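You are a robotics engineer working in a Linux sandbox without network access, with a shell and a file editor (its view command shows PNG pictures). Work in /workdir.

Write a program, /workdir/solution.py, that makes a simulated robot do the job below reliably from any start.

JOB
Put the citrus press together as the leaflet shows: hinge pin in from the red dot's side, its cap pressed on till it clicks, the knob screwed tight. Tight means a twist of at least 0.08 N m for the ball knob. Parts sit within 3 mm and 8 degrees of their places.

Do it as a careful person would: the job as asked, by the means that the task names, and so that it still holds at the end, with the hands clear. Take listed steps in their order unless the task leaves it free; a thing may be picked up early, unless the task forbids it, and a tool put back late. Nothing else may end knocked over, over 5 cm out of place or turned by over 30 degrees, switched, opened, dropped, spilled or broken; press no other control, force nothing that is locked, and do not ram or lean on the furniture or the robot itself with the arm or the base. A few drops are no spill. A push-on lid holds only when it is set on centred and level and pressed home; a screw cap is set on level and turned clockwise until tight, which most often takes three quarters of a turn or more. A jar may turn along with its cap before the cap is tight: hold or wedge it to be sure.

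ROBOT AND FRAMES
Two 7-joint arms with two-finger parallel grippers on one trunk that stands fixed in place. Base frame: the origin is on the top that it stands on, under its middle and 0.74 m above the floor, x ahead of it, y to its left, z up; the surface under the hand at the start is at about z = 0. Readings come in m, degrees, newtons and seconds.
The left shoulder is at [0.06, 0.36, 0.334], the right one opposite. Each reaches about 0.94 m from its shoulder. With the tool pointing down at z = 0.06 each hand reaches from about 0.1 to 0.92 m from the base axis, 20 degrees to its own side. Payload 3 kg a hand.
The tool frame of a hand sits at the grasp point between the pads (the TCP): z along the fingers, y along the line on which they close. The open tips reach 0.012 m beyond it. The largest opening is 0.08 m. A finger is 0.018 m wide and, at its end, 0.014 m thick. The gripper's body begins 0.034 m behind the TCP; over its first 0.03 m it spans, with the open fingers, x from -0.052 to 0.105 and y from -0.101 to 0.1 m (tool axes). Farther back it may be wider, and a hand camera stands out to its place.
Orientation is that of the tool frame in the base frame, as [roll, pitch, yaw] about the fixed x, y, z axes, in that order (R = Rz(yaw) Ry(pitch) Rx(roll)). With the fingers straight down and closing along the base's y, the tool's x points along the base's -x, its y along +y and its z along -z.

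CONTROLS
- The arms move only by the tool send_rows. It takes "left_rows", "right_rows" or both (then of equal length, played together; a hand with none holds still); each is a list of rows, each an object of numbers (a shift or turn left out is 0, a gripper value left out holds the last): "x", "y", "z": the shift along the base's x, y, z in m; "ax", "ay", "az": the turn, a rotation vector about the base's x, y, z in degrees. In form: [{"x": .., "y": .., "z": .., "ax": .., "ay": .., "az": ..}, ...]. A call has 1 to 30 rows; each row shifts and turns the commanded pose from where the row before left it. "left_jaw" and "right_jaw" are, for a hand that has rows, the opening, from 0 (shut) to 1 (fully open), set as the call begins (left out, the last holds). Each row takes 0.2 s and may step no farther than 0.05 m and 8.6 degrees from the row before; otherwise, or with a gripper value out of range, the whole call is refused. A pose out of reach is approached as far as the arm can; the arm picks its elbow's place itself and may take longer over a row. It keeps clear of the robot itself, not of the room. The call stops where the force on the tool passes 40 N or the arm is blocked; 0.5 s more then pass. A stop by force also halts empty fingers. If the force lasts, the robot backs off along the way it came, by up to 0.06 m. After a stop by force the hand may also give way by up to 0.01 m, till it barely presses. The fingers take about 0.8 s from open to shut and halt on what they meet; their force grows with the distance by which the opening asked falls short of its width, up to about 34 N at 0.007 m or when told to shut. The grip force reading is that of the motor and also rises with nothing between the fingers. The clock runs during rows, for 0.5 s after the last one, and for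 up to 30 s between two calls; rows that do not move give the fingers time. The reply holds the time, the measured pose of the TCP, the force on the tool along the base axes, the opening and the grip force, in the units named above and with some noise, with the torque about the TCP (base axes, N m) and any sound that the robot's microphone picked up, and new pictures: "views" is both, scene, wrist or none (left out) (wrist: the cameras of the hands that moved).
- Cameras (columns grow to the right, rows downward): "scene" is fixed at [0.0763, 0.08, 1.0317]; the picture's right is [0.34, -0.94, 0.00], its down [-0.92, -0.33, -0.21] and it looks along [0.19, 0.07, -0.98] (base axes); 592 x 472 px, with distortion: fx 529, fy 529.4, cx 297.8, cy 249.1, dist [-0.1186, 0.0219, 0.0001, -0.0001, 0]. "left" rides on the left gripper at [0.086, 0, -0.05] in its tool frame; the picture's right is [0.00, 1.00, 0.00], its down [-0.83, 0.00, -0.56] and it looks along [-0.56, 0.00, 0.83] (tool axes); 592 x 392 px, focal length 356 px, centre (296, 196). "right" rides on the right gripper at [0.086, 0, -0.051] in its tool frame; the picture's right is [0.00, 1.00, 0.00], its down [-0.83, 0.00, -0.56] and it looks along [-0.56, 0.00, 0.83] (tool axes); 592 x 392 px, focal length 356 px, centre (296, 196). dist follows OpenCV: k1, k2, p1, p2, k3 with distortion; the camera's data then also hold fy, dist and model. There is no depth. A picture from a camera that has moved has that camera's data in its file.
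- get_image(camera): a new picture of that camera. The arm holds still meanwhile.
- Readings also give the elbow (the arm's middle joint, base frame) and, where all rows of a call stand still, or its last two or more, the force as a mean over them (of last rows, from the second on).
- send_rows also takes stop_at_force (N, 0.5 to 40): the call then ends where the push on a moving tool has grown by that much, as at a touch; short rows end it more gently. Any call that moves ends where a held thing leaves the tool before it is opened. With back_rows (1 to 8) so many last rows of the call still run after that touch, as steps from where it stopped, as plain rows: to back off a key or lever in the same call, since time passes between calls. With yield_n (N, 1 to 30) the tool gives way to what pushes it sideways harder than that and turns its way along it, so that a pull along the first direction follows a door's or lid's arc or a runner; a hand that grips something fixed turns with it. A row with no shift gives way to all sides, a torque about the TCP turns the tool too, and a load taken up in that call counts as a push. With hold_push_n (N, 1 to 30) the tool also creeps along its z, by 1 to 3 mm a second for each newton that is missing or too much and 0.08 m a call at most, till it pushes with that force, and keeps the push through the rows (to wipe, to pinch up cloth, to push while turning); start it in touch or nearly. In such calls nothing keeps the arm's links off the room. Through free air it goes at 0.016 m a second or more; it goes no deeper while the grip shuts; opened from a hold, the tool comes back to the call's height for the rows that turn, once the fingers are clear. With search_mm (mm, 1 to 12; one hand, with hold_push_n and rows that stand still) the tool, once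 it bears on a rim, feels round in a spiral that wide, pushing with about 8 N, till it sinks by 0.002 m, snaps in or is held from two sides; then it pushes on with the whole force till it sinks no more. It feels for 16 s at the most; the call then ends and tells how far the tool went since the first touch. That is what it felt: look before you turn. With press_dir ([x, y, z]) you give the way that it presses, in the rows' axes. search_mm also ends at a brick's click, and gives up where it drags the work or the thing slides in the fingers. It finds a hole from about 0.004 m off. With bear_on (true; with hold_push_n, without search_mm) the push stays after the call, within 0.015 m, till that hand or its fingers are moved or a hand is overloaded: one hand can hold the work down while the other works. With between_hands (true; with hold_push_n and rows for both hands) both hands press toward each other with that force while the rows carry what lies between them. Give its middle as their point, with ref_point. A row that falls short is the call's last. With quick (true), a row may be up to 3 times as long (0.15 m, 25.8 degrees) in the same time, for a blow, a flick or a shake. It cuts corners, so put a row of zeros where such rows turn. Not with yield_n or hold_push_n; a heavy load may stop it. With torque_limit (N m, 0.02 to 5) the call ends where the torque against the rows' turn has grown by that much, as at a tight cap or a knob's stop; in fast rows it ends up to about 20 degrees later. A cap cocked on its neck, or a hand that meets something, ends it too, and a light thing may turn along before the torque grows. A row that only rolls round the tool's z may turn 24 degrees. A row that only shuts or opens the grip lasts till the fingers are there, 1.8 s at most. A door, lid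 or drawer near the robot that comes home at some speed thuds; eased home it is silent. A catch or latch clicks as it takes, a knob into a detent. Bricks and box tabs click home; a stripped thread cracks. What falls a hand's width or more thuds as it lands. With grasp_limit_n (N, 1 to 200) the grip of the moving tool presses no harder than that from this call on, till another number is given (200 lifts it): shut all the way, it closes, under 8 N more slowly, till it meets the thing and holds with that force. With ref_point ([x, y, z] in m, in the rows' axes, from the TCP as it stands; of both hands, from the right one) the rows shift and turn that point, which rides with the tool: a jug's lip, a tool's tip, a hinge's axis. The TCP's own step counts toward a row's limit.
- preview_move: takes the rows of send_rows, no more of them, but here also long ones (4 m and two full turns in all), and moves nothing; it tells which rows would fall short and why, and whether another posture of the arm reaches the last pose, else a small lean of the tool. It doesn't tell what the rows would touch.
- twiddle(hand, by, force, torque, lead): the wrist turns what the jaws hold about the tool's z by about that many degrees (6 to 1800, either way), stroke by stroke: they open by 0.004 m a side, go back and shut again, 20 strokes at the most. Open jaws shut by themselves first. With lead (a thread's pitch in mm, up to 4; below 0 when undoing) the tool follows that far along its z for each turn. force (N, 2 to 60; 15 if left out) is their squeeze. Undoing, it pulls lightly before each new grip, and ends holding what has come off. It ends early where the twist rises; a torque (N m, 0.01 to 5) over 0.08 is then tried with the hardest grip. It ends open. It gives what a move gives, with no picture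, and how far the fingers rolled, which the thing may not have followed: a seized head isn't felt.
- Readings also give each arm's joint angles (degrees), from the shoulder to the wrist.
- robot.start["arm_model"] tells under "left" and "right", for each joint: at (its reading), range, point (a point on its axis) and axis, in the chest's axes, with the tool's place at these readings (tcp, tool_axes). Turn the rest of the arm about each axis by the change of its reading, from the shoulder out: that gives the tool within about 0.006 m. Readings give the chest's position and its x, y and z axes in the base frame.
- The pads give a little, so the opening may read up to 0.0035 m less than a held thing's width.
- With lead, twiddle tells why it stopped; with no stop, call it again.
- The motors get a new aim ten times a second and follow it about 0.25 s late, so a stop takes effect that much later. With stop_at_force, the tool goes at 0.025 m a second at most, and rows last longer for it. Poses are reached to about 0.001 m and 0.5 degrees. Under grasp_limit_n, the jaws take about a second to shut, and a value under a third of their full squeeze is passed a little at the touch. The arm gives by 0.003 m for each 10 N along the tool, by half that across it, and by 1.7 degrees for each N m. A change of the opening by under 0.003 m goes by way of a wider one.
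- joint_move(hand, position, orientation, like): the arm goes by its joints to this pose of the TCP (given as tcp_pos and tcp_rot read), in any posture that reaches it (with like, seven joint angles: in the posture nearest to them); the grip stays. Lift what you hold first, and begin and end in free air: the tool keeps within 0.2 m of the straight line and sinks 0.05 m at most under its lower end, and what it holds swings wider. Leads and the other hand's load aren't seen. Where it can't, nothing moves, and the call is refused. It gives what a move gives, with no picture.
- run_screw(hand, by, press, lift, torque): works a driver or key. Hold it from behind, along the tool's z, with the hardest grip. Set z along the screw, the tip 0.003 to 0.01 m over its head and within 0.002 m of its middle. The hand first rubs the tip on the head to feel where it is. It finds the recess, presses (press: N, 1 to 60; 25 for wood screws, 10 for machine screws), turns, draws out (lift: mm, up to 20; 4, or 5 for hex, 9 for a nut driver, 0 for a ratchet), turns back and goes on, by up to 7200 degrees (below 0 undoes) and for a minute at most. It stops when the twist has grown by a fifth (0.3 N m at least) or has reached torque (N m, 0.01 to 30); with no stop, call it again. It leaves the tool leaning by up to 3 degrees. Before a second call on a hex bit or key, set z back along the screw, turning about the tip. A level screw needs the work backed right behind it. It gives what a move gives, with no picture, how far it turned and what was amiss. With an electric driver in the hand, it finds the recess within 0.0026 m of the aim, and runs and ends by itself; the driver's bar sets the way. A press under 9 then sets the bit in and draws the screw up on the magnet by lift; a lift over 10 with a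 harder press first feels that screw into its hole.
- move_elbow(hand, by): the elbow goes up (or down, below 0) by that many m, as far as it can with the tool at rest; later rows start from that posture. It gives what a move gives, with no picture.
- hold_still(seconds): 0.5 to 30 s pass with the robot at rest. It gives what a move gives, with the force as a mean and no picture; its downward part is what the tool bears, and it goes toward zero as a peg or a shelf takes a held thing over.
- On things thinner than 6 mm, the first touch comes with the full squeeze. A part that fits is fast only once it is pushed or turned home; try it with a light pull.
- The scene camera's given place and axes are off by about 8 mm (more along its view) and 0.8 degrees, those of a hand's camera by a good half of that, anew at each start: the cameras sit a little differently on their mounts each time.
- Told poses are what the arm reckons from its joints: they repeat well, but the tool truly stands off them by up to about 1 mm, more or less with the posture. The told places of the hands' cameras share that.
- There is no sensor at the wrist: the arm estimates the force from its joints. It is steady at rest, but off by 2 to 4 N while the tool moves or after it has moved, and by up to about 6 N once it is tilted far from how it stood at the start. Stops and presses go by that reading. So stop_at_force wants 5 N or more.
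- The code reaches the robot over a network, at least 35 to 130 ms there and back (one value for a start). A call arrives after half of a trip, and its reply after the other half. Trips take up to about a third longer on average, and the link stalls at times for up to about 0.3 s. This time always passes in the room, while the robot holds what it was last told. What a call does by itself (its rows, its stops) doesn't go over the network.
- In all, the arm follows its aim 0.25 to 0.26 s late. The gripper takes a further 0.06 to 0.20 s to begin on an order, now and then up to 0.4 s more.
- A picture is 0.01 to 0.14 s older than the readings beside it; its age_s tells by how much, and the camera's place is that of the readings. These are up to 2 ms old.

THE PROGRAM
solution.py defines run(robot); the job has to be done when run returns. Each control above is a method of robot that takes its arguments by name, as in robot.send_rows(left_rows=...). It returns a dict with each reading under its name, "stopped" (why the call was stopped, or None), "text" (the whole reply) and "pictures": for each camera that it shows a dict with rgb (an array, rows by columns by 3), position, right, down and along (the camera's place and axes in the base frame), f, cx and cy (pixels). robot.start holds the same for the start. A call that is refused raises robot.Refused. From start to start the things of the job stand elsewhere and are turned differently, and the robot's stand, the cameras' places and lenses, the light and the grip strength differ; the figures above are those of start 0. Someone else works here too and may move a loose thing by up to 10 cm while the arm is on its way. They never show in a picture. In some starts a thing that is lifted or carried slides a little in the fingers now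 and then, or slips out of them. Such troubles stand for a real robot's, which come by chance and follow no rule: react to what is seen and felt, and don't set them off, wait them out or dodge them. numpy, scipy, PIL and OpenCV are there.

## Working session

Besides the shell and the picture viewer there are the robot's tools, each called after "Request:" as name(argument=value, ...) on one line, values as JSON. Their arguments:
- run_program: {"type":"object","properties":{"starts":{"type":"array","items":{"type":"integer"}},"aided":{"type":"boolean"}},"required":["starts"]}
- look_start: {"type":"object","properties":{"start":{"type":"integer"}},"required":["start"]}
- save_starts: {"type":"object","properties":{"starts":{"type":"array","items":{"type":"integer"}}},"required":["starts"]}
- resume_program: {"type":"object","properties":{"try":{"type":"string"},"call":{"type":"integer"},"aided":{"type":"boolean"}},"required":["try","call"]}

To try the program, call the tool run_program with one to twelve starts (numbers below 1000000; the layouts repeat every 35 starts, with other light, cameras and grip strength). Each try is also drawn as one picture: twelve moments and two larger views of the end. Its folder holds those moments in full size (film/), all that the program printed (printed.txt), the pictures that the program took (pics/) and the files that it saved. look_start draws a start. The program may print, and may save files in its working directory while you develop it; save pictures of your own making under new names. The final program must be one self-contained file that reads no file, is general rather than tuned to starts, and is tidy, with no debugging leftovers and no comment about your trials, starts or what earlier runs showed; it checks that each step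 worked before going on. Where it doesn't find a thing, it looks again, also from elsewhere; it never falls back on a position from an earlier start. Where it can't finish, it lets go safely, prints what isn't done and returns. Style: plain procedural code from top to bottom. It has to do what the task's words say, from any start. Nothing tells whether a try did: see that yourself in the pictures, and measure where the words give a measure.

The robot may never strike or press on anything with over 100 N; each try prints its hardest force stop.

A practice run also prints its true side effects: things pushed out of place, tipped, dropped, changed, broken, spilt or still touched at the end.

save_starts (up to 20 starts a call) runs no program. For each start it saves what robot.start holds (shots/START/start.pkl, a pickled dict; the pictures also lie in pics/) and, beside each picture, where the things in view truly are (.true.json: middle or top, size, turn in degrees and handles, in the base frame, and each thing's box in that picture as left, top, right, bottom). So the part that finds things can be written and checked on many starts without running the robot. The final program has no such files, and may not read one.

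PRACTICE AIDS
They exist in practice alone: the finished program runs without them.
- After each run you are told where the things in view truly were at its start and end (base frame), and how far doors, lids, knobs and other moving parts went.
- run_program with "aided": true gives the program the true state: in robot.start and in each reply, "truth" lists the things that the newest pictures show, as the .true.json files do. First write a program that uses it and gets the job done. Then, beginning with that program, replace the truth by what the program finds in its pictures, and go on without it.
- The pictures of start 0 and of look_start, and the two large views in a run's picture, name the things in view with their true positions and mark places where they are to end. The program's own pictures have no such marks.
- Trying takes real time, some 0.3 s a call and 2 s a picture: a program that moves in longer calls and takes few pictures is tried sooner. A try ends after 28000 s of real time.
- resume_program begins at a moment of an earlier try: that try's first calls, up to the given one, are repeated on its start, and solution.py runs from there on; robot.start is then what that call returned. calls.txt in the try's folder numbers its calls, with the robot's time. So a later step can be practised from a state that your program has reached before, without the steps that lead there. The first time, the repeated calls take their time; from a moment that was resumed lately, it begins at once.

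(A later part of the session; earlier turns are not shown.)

```bash
cd /workdir/dev; ls; wc -l src/*; cat build.py; cat src/a_head.py src/b_shapes.py
```

```text
X1.pkl
X2.pkl
__pycache__
base.py
build.py
bundle.py
devtools.py
e1.py
e2.py
e3.py
e4.py
ed.py
explore.py
f1.txt
f2.txt
fake.py
fit0.py
fit1.py
kin.py
layouts.py
lg.py
m1.png
m2.png
montage.py
o1.txt
o2.txt
offline.py
ov.py
refine.py
shapes.py
showfit.py
sol.py
src
st_2_0.pkl
st_32_0.pkl
st_5_0.pkl
st_7_0.pkl
t_all.py
t_arm.py
t_cal.py
t_cap.py
t_col.py
t_crop.py
t_cup.py
t_cup2.py
t_det.py
t_det2.py
t_dv.py
t_fing.py
t_fp.py
t_hand.py
t_ins.py
t_k.py
t_kin.py
t_lay.py
t_leaf.py
t_lost.py
t_lug.py
t_map.py
t_names.py
t_near.py
t_pinf.py
t_reach.py
t_ref.py
t_ref1.py
t_ref2.py
t_route.py
t_self.py
t_self2.py
t_self3.py
t_self4.py
t_self5.py
t_st.py
t_stable.py
t_sv.py
t_sv2.py
t_takes.py
t_why.py
vis.py
w_cap.py
w_cap2.py
w_cap3.py
w_cap4.py
w_cap5.py
w_cap6.py
w_common.py
w_drag.py
w_drop.py
w_full.py
w_knob.py
w_pin.py
w_probe.py
w_self.py
w_steps.py
w_survey.py
   70 src/a_head.py
  114 src/b_shapes.py
   87 src/c_kin.py
  241 src/d_plan.py
  340 src/e_grasps.py
  165 src/f_move.py
  190 src/g_fit.py
  171 src/h_see.py
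  308 src/i_find.py
   63 src/i_lost.py
  263 src/j_steps.py
  100 src/z_run.py
 2112 total
import glob,sys
src='\n'.join(open(f).read().rstrip('\n')+'\n' for f in sorted(glob.glob('/workdir/dev/src/*.py')))
open('/workdir/dev/sol.py','w').write(src)
if len(sys.argv)>1:
    extra='' if sys.argv[1]=='final' else '\n\n'+open('/workdir/dev/w_common.py').read()+open('/workdir/dev/'+sys.argv[1]).read()
    open('/workdir/solution.py','w').write(src+extra)
"""Puts the citrus press together: cup, funnel, reamer, lever, hinge pin, pin cap, ball knob.

Lengths are in mm and angles in degrees; a pose is a 4 x 4 matrix. The stand's frame has x toward
the red dot, y toward the column and z up.
"""
import cv2
import numpy as np
from scipy.spatial.transform import Rotation

job = {}


class Trouble(Exception):
    """A step did not go as it should."""


# ---------------------------------------------------------------- poses

def pose(position=(0, 0, 0), axes=np.eye(3)):
    T = np.eye(4)
    T[:3, :3], T[:3, 3] = axes, position
    return T


def shift(x=0, y=0, z=0):
    return pose((x, y, z))


def spin(x=0, y=0, z=0):
    return pose(axes=Rotation.from_rotvec([x, y, z], degrees=True).as_matrix())


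def flat(x, y, yaw=0, z=0):
    return shift(x, y, z) @ spin(z=yaw)


def inv(T):
    return pose(-T[:3, 3] @ T[:3, :3], T[:3, :3].T)


def apply(T, points):
    return np.asarray(points, float) @ T[:3, :3].T + T[:3, 3]


def yaw_of(T):
    return np.degrees(np.arctan2(T[1, 0], T[0, 0]))


def upright(T):
    return flat(T[0, 3], T[1, 3], yaw_of(T))


def difference(A, B):
    """Shift and rotation vector, in the outer frame, that lead from A to B."""
    return B[:3, 3] - A[:3, 3], Rotation.from_matrix(B[:3, :3] @ A[:3, :3].T).as_rotvec(degrees=True)


def apart(A, B):
    return [np.linalg.norm(v) for v in difference(A, B)]


def between(A, B, share):
    step, turn = difference(A, B)
    return pose(A[:3, 3] + share * step, spin(*share * turn)[:3, :3] @ A[:3, :3])


def tool(position, heading=0, tilt=0):
    """Fingers down, camera toward the heading; a tilt leans the hand away from the camera's side."""
    return pose(position) @ spin(z=heading) @ spin(y=-tilt) @ spin(x=180)


# ---------------------------------------------------------------- shapes of the parts, for the cameras

ALONG_X = (2, 0, 1)
ALONG_Y = (1, 2, 0)


def skin(rings):
    rings = np.array(rings, float)
    m, n = rings.shape[:2]
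    a, b = [g.ravel() for g in np.meshgrid(np.arange(m - 1) * n, np.arange(n), indexing="ij")]
    c = (b + 1) % n
    faces = [np.column_stack([a + b, a + c, a + n + c]), np.column_stack([a + b, a + n + c, a + n + b])]
    return rings.reshape(-1, 3), np.vstack(faces)


def lathe(profile, sides=48, at=(0, 0, 0), axes=(0, 1, 2)):
    t = np.arange(sides) * 2 * np.pi / sides
    circle = np.column_stack([np.cos(t), np.sin(t)])
    points, faces = skin([level(circle * max(r, 0.01), z) for r, z in profile])
    return points[:, axes] + at, faces


def disc(radius, at, axes=(0, 1, 2)):
    return lathe([(0, -0.02), (radius, 0), (0, 0.02)], 24, at, axes)


def level(polygon, z):
    return np.column_stack([polygon, np.full(len(polygon), z)])


def prism(polygon, low, high, axes=(0, 1, 2)):
    polygon = np.array(polygon, float)
    core = polygon * 0.001 + polygon.mean(0) * 0.999
    points, faces = skin([level(core, low), level(polygon, low), level(polygon, high), level(core, high)])
    return points[:, axes], faces


def block(x0, x1, y0, y1, z0, z1):
    return prism([(x0, y0), (x1, y0), (x1, y1), (x0, y1)], z0, z1)


def rounded(x0, x1, y0, y1, radii):
    corners = []
    for i, (x, y, sx, sy) in enumerate([(x1, y1, 1, 1), (x0, y1, -1, 1), (x0, y0, -1, -1), (x1, y0, 1, -1)]):
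        r = radii[i]
        t = (i + np.linspace(0, 1, 5 if r else 1)) * np.pi / 2
        corners.append(np.column_stack([x + r * (np.cos(t) - sx), y + r * (np.sin(t) - sy)]))
    return np.vstack(corners)


def mesh(*pieces):
    """Joins pieces, and lists the edges that can show in a picture with the two faces at each."""
    points = np.vstack([p for p, _ in pieces])
    firsts = np.cumsum([0] + [len(p) for p, _ in pieces])
    faces = np.vstack([f + first for (_, f), first in zip(pieces, firsts)])
    normals = np.cross(points[faces[:, 1]] - points[faces[:, 0]], points[faces[:, 2]] - points[faces[:, 0]])
    normals /= np.linalg.norm(normals, axis=1, keepdims=True) + 1e-30
    edges = np.sort(np.vstack([faces[:, [0, 1]], faces[:, [1, 2]], faces[:, [2, 0]]]), 1)
    order = np.lexsort(edges.T)
    edges, owner = edges[order], order % len(faces)
    k = np.flatnonzero((edges[1:] == edges[:-1]).all(1))
    edges, sides = edges[k], np.column_stack([owner[k], owner[k + 1]])
    bend = (normals[sides[:, 0]] * normals[sides[:, 1]]).sum(1)
    keep = (bend < 0.9999) & (np.linalg.norm(points[edges[:, 0]] - points[edges[:, 1]], axis=1) > 0.2)
    return dict(points=points, faces=faces, normals=normals, edges=edges[keep], sides=sides[keep],
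                crease=bend[keep] < 0.8)


RING_Y, HINGE_Y, HINGE_Z, CHEEK_X = -16, 52, 149.2, 16.5
EYE_Y, EYE_Z, DOME_Y, STUD_Y = 88.1, 42.9, 20.4, -82.9
CHEEK = rounded(40, 64, 138, 160.2, [8.5, 4.3, 0, 0])
BALL = [(13.6 * np.cos(t), 15.9 + 13.6 * np.sin(t)) for t in np.radians(np.linspace(-34, 90, 11))]
PAD = rounded(-5.2, 12.2, -8.7, 8.7, [4.3, 0, 0, 4.3])
MESH = {
    "stand": mesh(prism(rounded(-54.9, 54.9, -75.9, 75.9, [27.8] * 4), 3.4, 9.7),
                  prism(rounded(-16.4, 16.4, 40.1, 64, [1.8] * 4), 12, 140.5),
                  prism(CHEEK, 8.55, CHEEK_X, ALONG_X), prism(CHEEK, -CHEEK_X, -8.55, ALONG_X),
                  lathe([(32.2, 92.2), (40, 92.2), (40, 99.5), (33.2, 99.5), (32.2, 98.5), (32.2, 92.21)],
                        at=(0, RING_Y, 0)),
                  block(-11.8, 11.8, 23, 41, 89.1, 98.7),
                  *[disc(r, (x, HINGE_Y, HINGE_Z), ALONG_X) for r, x in [(4.2, 16.53), (4.2, -8.52), (3.3, -16.53)]],
                  disc(5.4, (36, 52, 12.2)), disc(5.5, (16.8, 52, 128.5), ALONG_X)),
    "cup": mesh(lathe([(0, 0), (25.8, 0), (28, 61.8), (25, 61.8), (22.9, 3.9), (0, 3.9)])),
    "funnel": mesh(lathe([(12.8, 0), (14, 0), (31.8, 9.8), (31.8, 18), (38, 18), (38, 32), (35.2, 32), (35.2, 21),
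                          (29, 21), (29, 12.2), (12.81, 0.5), (12.8, 0.01)]),
                   block(37.5, 63.8, -6.9, 6.9, 22, 30.8)),
    "reamer": mesh(lathe([(0, 0), (34.6, 0), (34.6, 2.8), (20, 2.8), (20, 10), (18.8, 17), (15.1, 24), (9.2, 30),
                          (3.7, 34), (0, 36)])),
    "lever": mesh(block(-7.75, 7.75, -94, 83.4, 36.8, 49),
                  lathe([(0, -7.95), (7, -7.95), (7, 7.95), (0, 7.95)], 24, (0, EYE_Y, EYE_Z), ALONG_X),
                  lathe([(0, 0), (29, 0), (29, 14), (27.5, 21), (22.4, 28), (16, 35), (13, 37)], at=(0, DOME_Y, 0)),
                  lathe([(2.7, 49), (2.7, 62), (0, 62)], 16, (0, STUD_Y, 0))),
    "pin": mesh(lathe([(0, -26.9), (1.8, -26.9), (3, -25.2), (3, 15), (7.85, 15), (7.85, 25.4), (7.65, 26.2),
                       (7.05, 26.8), (6.25, 27), (0, 27)], 32, axes=ALONG_X)),
    "cap": mesh(lathe([(0, -6.9), (6.1, -6.9), (7, -6.66), (7.66, -6), (7.9, -5.1), (7.9, 7), (4.15, 7), (3.1, 6),
                       (3.1, -2), (0, -2)], 32, axes=ALONG_X)),
    "knob": mesh(lathe([(0, 0), (9.3, 0), (9.3, 5.8)] + BALL, 32)),
    "rest": mesh(block(-55, 55, -25, 25, 0, 8)),
    "pad": mesh(prism(PAD, 0, 9.4, ALONG_Y)),
    "finger": mesh(block(-10, 10, -0.5, 15.5, -6.5, 12.5),
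                   prism([(-0.5, -6.5), (9, -24), (28, -24), (15.5, -2)], -10.5, 10.5, ALONG_X),
                   block(-11.5, 11.5, 9, 28, -40, -24)),
}
PLACE = {
    "cup": flat(0, RING_Y, 0, 12.1),
    "funnel": flat(0, RING_Y, 180, 81.8),
    "reamer": flat(0, RING_Y, 0, 102.8),
    "lever": shift(0, HINGE_Y - EYE_Y, HINGE_Z - EYE_Z),
    "pin": shift(CHEEK_X - 15, HINGE_Y, HINGE_Z),
    "cap": shift(-CHEEK_X - 7.3, HINGE_Y, HINGE_Z),
    "knob": shift(0, HINGE_Y - EYE_Y + STUD_Y, HINGE_Z + 6),
}
```

```bash
cd /workdir/dev; cat src/c_kin.py src/d_plan.py
```

```text
# ---------------------------------------------------------------- the arms

SIDE = {"left": 1, "right": -1}
OTHER = {"left": "right", "right": "left"}
LINKS = [(0, 333, 0), (0, 0, -90), (0, 316, 90), (82.5, 0, 90), (-82.5, 384, -90), (0, 0, 90), (88, 0, 90)]
WRIST_TO_TCP = 207
# The joints' ranges, less what would stretch the arm out or turn its shoulder over.
LOW = np.array([-130, -70, -135, 36, -164, -33, -209.0])
HIGH = np.array([130, 99, 135, 174, 164, 179, 119.0])
# How much a turn of each joint moves the hand, against one of the shoulder.
SWEEP = np.array([1, 1, 1, 1, 0.6, 0.6, 0.3])
PARK = {"left": np.array([-78, -5, 0, 108, 0, 77, 0.0]), "right": np.array([-35, -22, 0, 122, 0, 80, 0.0])}
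# Balls that cover the right arm, whose mirror image the left one is: joint frame, middle in that frame, radius.
ARM_BALLS = [(0, (0, -30, -85), 62), (1, (0, 0, 62), 68), (1, (0, 0, -62), 68), (1, (0, -85, 30), 62),
             (2, (0, 0, -210), 62), (2, (0, 0, -140), 60), (2, (0, 0, -70), 62), (3, (0, 0, 55), 62),
             (3, (0, 0, -55), 62), (3, (-60, 70, 0), 58), (4, (0, 0, -270), 60), (4, (0, 10, -210), 58),
             (4, (0, 70, -140), 42), (4, (0, 85, -70), 42), (4, (0, 75, 0), 52), (5, (0, 0, 0), 56),
             (5, (45, 0, 0), 48), (6, (0, 0, -35), 50), (6, (0, 0, 20), 48)]
UPPER, LOWER = slice(0, 7), slice(12, None)
BALL_RADII = np.array([r for _, _, r in ARM_BALLS])


def turns(axis, angles):
    """Rotation matrices about the axis with that number; the angles are in radians."""
    i, j = (axis + 1) % 3, (axis + 2) % 3
    M = np.zeros(np.shape(angles) + (3, 3))
    M[..., axis, axis] = 1
    M[..., i, i] = M[..., j, j] = np.cos(angles)
    M[..., j, i] = np.sin(angles)
    M[..., i, j] = -M[..., j, i]
    return M


def joint_frames(hand, joints):
    """Origins and axes of the seven joints and of the tool, for each row of joint readings."""
    joints, s = np.atleast_2d(joints), -SIDE[hand]
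    q = np.radians(joints * [s, 1, s, -1, s, -1, s] + [0, 0, 0, 0, 0, 180, 180])
    axes, origin, frames = np.tile(np.eye(3), (len(q), 1, 1)), np.array([60, -360 * s, 1.0]), []
    for i, (a, d, twist) in enumerate(LINKS):
        origin = origin + a * axes[:, :, 0]
        axes = axes @ turns(0, np.radians(twist))
        origin = origin + d * axes[:, :, 2]
        axes = axes @ turns(2, q[:, i])
        frames.append((origin, axes))
    return frames + [(origin + WRIST_TO_TCP * axes[:, :, 2], axes)]


def tool_poses(hand, joints):
    return [pose(p, axes) for p, axes in zip(*joint_frames(hand, joints)[-1])]


def arm_balls(hand, joints):
    frames = joint_frames("right", joints)
    balls = np.stack([frames[i][0] + frames[i][1] @ np.array(p, float) for i, p, _ in ARM_BALLS], 1)
    return balls * [1, -SIDE[hand], 1]


def postures(hand, T):
    """All joint readings that reach a tool pose, with the last joint in steps of 3 degrees."""
    s, last = -SIDE[hand], np.arange(-207, 118, 3.0)
    R6 = T[:3, :3] @ turns(2, -np.radians(s * last + 180)) @ turns(0, -np.pi / 2)
    reach = np.array([60, -360 * s, 334]) - (T[:3, 3] - WRIST_TO_TCP * T[:3, 2] - 88 * R6[:, :, 0])
    upper, lower = np.hypot(82.5, 316), np.hypot(82.5, 384)
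    bend = ((reach ** 2).sum(1) - upper ** 2 - lower ** 2) / (2 * upper * lower)
    q4 = -np.arccos(np.clip(bend, -1, 1)) - np.arctan2(82.5, 316) - np.arctan2(82.5, 384)
    v4 = np.array([82.5, -384, 0]) + turns(2, -q4) @ np.array([-82.5, -316, 0])
    v6 = np.einsum("nji,nj->ni", R6, reach)
    swing = v4[:, 1] / np.hypot(v6[:, 0], v6[:, 1])
    possible, found = (abs(bend) < 1) & (abs(swing) < 1), []
    for wrist in (1, -1):
        q6 = np.arctan2(v6[:, 0], v6[:, 1]) + wrist * np.arccos(np.clip(swing, -1, 1))
        w = np.einsum("nij,nj->ni", turns(2, q6), v6)
        q5 = np.arctan2(v4[:, 0], v4[:, 2]) - np.arctan2(w[:, 0], w[:, 2])
        R3 = R6 @ turns(2, -q6) @ turns(1, -q5) @ turns(2, -q4) @ turns(0, -np.pi / 2)
        for e in (1, -1):
            q1, q3 = np.arctan2(e * R3[:, 1, 2], e * R3[:, 0, 2]), np.arctan2(e * R3[:, 2, 1], -e * R3[:, 2, 0])
            q2 = e * np.arccos(np.clip(R3[:, 2, 2], -1, 1))
            joints = (np.degrees(np.column_stack([s * q1, q2, s * q3, -q4, s * q5, np.pi - q6])) + 180) % 360 - 180
            joints = np.column_stack([joints, last])
            found.append(joints[possible & (joint_margin(joints) > 2)])
    return np.vstack(found)


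def joint_margin(joints):
    return np.minimum(joints - LOW, HIGH - joints).min(-1)


# ---------------------------------------------------------------- room for the hand and the arm

def box(x0, x1, y0, y1, z0, z1):
    return (shift((x0 + x1) / 2, (y0 + y1) / 2, (z0 + z1) / 2),
            np.array([x1 - x0, y1 - y0, z1 - z0]) / 2, None)


def tube(x, y, inner, outer, z0, z1):
    return shift(x, y, (z0 + z1) / 2), np.array([outer, outer, (z1 - z0) / 2]), inner


def ball(middle, radius):
    return shift(*middle), np.full(3, radius), -1


def placed(T, solids):
    return [(T @ middle, half, inner) for middle, half, inner in solids]


LEAFLET_SLOPE, LEAFLET_LENGTH = 60, 305
HULL = {
    "stand": [box(-55, 55, -76, 76, 0, 11), box(-17, 17, 39, 64, 0, 160), tube(0, RING_Y, 32, 40, 91, 100),
              box(-11, 11, 22, 40, 88, 99)],
    "cup": [tube(0, 0, 0, 28, 0, 62)],
    "funnel": [tube(0, 0, 0, 38, 0, 32), box(36, 64, -7, 7, 22, 31)],
    "reamer": [tube(0, 0, 0, 35, 0, 3), tube(0, 0, 0, 20, 0, 24), tube(0, 0, 0, 12, 0, 36)],
    "lever": [box(-8, 8, -95, 95, 36, 50), tube(0, DOME_Y, 0, 28, 0, 30), tube(0, STUD_Y, 0, 3, 40, 62)],
    "pin": [box(-27, 15, -3, 3, -3, 3), box(15, 27, -8, 8, -8, 8)],
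    "cap": [box(-7, 7, -8, 8, -8, 8)],
    "knob": [tube(0, 0, 0, 14, 0, 30)],
    "rest": [box(-55, 55, -25, 25, 0, 7)],
}
TABLE = box(-400, 900, -1200, 1200, -400, 0)
WALL = box(215, 400, -1200, 1200, 0, 1200)
MAST = [tube(0, 0, 0, 52, 0, 120), box(-140, 74, -30, 30, 95, 150), box(-400, 22, -22, 22, 0, 1200)]
BODY = [box(-20, 20, -102, 102, -103, -34), box(-53, -20, -18, 18, -80, -39),
        *placed(shift(92, 0, -64) @ spin(y=-34), [box(-14, 14, -14, 14, -14, 14)]),
        *placed(shift(30, 0, -95) @ spin(y=-24), [box(0, 55, -4, 4, -4, 4)]),
        tube(0, 0, 0, 45, -165, -105), box(-8, 8, -104, 104, -126, -103),
        *[placed(spin(z=turn), [box(40, 88, -22, 22, -146, -108)])[0] for turn in (135, -135)]]
HAND = BODY + [box(-10, 10, -45, 45, -34, 12)]


def arm_foot(hand):
    y = 360 * SIDE[hand]
    return [tube(60, y, 0, 68, 0, 330), box(-100, 60, y - 98, y + 98, 0, 120), tube(60, y, 0, 98, 0, 25)]


def arm_hull(hand, joints):
    balls = [ball(middle, radius + 22) for middle, radius in zip(arm_balls(hand, joints)[0], BALL_RADII)]
    return arm_foot(hand) + balls + placed(tool_poses(hand, joints)[0], HAND)


def leaflet_hull(T):
    """A leaflet on its easel with the wall behind it. Its frame lies in the middle of its lower edge."""
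    board = placed(spin(y=-LEAFLET_SLOPE), [box(0, LEAFLET_LENGTH, -212, 212, -70, 2)])
    return placed(T, board + [box(100, 230, -212, 212, 0, 150)]) + placed(shift(T[0, 3]), [WALL])


def obstacles(without=()):
    solids = [TABLE] + MAST + job["boards"] + job["clutter"]
    for name, T in job["at"].items():
        if name not in without:
            solids += placed(T, HULL[name])
    return solids


def clearance(points, solids, enough=60):
    """Distance of each point from the nearest solid, as far as it is under `enough`."""
    flat_points = points.reshape(-1, 3)
    least = np.full(len(flat_points), float(enough))
    low, high = flat_points.min(0) - enough, flat_points.max(0) + enough
    for T, half, inner in solids:
        span = abs(T[:3, :3]) @ half
        if (T[:3, 3] + span < low).any() or (T[:3, 3] - span > high).any():
            continue
        x, y, z = abs((flat_points - T[:3, 3]) @ T[:3, :3]).T
        if inner == -1:
            least = np.minimum(least, np.maximum(np.sqrt(x * x + y * y + z * z) - half[0], -1))
            continue
        if inner is None:
            a, b = x - half[0], y - half[1]
        else:
            r = np.hypot(x, y)
            a, b = r - half[0], inner - r if inner else -1 - r
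        c = z - half[2]
        outside = np.sqrt(np.maximum(a, 0) ** 2 + np.maximum(b, 0) ** 2 + np.maximum(c, 0) ** 2)
        least = np.minimum(least, np.where(outside > 0, outside, -1))
    return least.reshape(points.shape[:-1])


def cloud(solids, spacing=9):
    """Points on the outside of solids."""
    points = []
    for T, half, inner in solids:
        grid = np.stack(np.meshgrid(*[np.linspace(-1, 1, int(2 * h / spacing) + 2) for h in half]), -1).reshape(-1, 3)
        grid = grid[abs(grid).max(1) == 1]
        if inner is not None:
            grid[:, :2] *= (abs(grid[:, :2]).max(1) / (np.hypot(grid[:, 0], grid[:, 1]) + 1e-9))[:, None]
        points.append(apply(T, grid * half))
    return np.vstack(points)


FINGER = cloud([box(-9, 9, 0, 14, -6, 12), box(-9, 9, 6, 17, -13, -6), box(-9, 9, 9, 21, -21, -13),
                box(-10, 10, 11, 26, -34, -23)], 7)
GRIPPER = np.vstack([cloud(BODY[:4], 11), cloud(BODY[4:], 20)])
# The robot lets no row take the gripper's housing into the zones round the arms' feet.
HOUSING = cloud(BODY[:1], 25)
KEEP_OFF = [tube(60, 360 * side, 0, 104, 0, 330) for side in SIDE.values()]


def finger_points(gap):
    finger = FINGER + [0, gap / 2, 0]
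    return np.vstack([finger, finger * [1, -1, 1]])


def hand_points(gap):
    return np.vstack([finger_points(gap), GRIPPER])


def room_along(path, points, solids, enough=30):
    poses = path[:1]
    for A, B in zip(path, path[1:]):
        n = int(max(apart(A, B)[0] / 20, apart(A, B)[1] / 8)) + 1
        poses += [between(A, B, (i + 1) / n) for i in range(n)]
    return clearance(np.stack([apply(T, points) for T in poses]), solids, enough).min()


def arm_room(hand, joints, solids):
    """How far each posture keeps the arm from the solids, from itself and from the postures that have failed."""
    balls, (origin, axes) = arm_balls(hand, joints), joint_frames(hand, joints)[-1]
    folded = np.linalg.norm(balls[:, LOWER, None] - balls[:, None, UPPER], axis=3) - BALL_RADII[LOWER, None]
    rooms = [clearance(balls[:, 4:], solids, 130) - BALL_RADII[4:],
             clearance(balls[:, LOWER], arm_foot(hand), 130) - BALL_RADII[LOWER] - 10,
             clearance((balls[:, UPPER] - origin[:, None]) @ axes, HAND, 150) - BALL_RADII[UPPER] - 17,
             folded.min(1) - BALL_RADII[UPPER] - 10]
    rooms += [abs(joints - failed).max(1, keepdims=True) - 6 for failed in job["shunned"][hand]]
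    return np.hstack(rooms).min(1)


def squeeze_cost(room, least, ample):
    """Nothing for ample room, more and more toward the least room that will do, endless under it."""
    return np.where(room < least, np.inf, np.maximum((ample - room) / (ample - least), 0) ** 2)


def posture_cost(hand, joints, solids):
    elbow_height = joint_frames(hand, joints)[3][0][:, 2]
    return (4 * squeeze_cost(joint_margin(joints), 4, 20) + 3 * squeeze_cost(arm_room(hand, joints, solids), 8, 50)
            + (660 - elbow_height) / 250 + (joints[:, 2] / 130) ** 2 + (joints[:, 4] / 150) ** 2)


def follow(hand, path, solids, bound=np.inf):
    """Cost of the arm's best way along tool poses, and its postures at the first and the last of them."""
    first = joints = postures(hand, path[0])[::2]
    cost = posture_cost(hand, joints, solids) if len(joints) else np.zeros(0)
    for T in path[1:]:
        options, good = postures(hand, T), cost < bound
        if not len(options) or not good.any():
            return np.inf, None, None
        first, joints, cost = first[good], joints[good], cost[good]
        nearest = options[((joints[:, None] - options) ** 2).sum(2).argmin(1)]
        jump, joints = abs(nearest - joints).max(1), nearest
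        cost = np.maximum(cost, posture_cost(hand, joints, solids) + 3 * squeeze_cost(60 - jump, 15, 35))
    return (cost.min(), first[cost.argmin()], joints[cost.argmin()]) if len(first) else (np.inf, None, None)


def hand_cost(option, gap, without):
    path, fingers = option["path"], finger_points(gap)
    if min(apply(T, fingers)[:, 2].min() for T in path) < -1.5:
        return np.inf
    cost = 2 * squeeze_cost(room_along(path, HOUSING, KEEP_OFF), 5, 20)
    if cost < np.inf:
        cost += 4 * squeeze_cost(room_along(path, GRIPPER, obstacles(without)), 2, 16)
    if cost < np.inf:
        cost += 2 * squeeze_cost(room_along(path, fingers, obstacles(without)[1:]), 2, 12)
    if cost < np.inf and "load" in option:
        cost += 2 * squeeze_cost(room_along(path, option["load"], obstacles(without + job["mounted"])[1:]), 3, 16)
    return cost


def choose(hand, options, gap, without, bound=np.inf, other_posture=None):
    """The cheapest option. Each has a `path` of tool poses and a `cost`, and may name a `load` of points."""
    idle = arm_hull(OTHER[hand], PARK[OTHER[hand]] if other_posture is None else other_posture)
    solids, points, best = obstacles(without) + idle, hand_points(gap), None
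    for option in options:
        if "hand_cost" not in option and option["cost"] < bound:
            option["hand_cost"] = hand_cost(option, gap, without)
    for option in sorted(options, key=lambda o: o["cost"] + o.get("hand_cost", np.inf)):
        cost = option["cost"] + option.get("hand_cost", np.inf)
        if cost + 0.5 >= bound:
            break
        cost += 3 * squeeze_cost(room_along(option["path"], points, idle + arm_foot(hand), 50), 8, 45)
        if cost < bound:
            arm_cost, first, last = follow(hand, option["path"], solids, bound - cost)
            if cost + arm_cost < bound:
                bound = cost + arm_cost
                best = dict(option, cost=bound, joints=first, last_joints=last, hand=hand)
    return best


def route(hand, start, goal, points, solids):
    """Postures that lead from one to another with the arm, and the points that ride on the tool, in free air."""
    def room(joints):
        origin, axes = joint_frames(hand, joints)[-1]
        riding = origin[:, None] + points @ axes.transpose(0, 2, 1)
        own = np.linalg.norm(riding[:, ::3, None] - arm_balls(hand, joints)[:, None, UPPER], axis=3) - BALL_RADII[UPPER]
        return np.min([clearance(riding, solids + arm_foot(hand), 40).min(1), own.min((1, 2)),
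                       arm_room(hand, joints, solids) + 22], 0)

    def free(a, b):
        steps = np.linspace(a, b, int(abs((b - a) * SWEEP).max() / 2.5) + 2)
        need = np.minimum(ample, (room_at_ends - 4 + 0.4 * abs((steps[:, None] - ends) * SWEEP).max(2)).min(1))
        return all((room(steps[i::4]) >= need[i::4]).all() for i in (2, 0, 1, 3) if len(steps) > i)

    def stray(joints, spread):
        """A posture near by: with the tool a little higher up, or with the joints turned at random."""
        T = shift(*chance.normal((0, 0, 3 * spread), 2 * spread)) @ tool_poses(hand, joints)[0]
        options = postures(hand, T @ spin(*chance.normal(0, spread / 2, 3)))
        if len(options) and chance.random() < 0.6:
            return options[abs(options - joints).sum(1).argmin()]
        return joints + chance.normal(0, spread, 7) - [0, spread, 0, 0, 0, 0, 0]

    ends, ample = np.array([start, goal]), 35
    room_at_ends, ways = room(ends), ([[start]], [[goal]])
    if free(start, goal):
        return [start, goal]
    chance = job["chance"]
    for attempt in range(700):
        side, ample = attempt % 2, 35 - attempt / 60
        way = ways[side][chance.integers(len(ways[side])) if attempt > 30 else 0]
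        via = stray(way[-1], chance.uniform(8, 40))
        via += max(chance.uniform(-0.3, 0.4), 0) * (ends[1 - side] - via)
        if joint_margin(via) < 6 or not free(way[-1], via):
            continue
        ways[side].append(way + [via])
        for other in sorted(ways[1 - side], key=lambda w: abs((w[-1] - via) * SWEEP).sum())[:3]:
            if free(via, other[-1]):
                whole = way + [via] + other[::-1]
                return whole[::-1] if side else whole
    raise Trouble("no free way for the %s arm" % hand)
```

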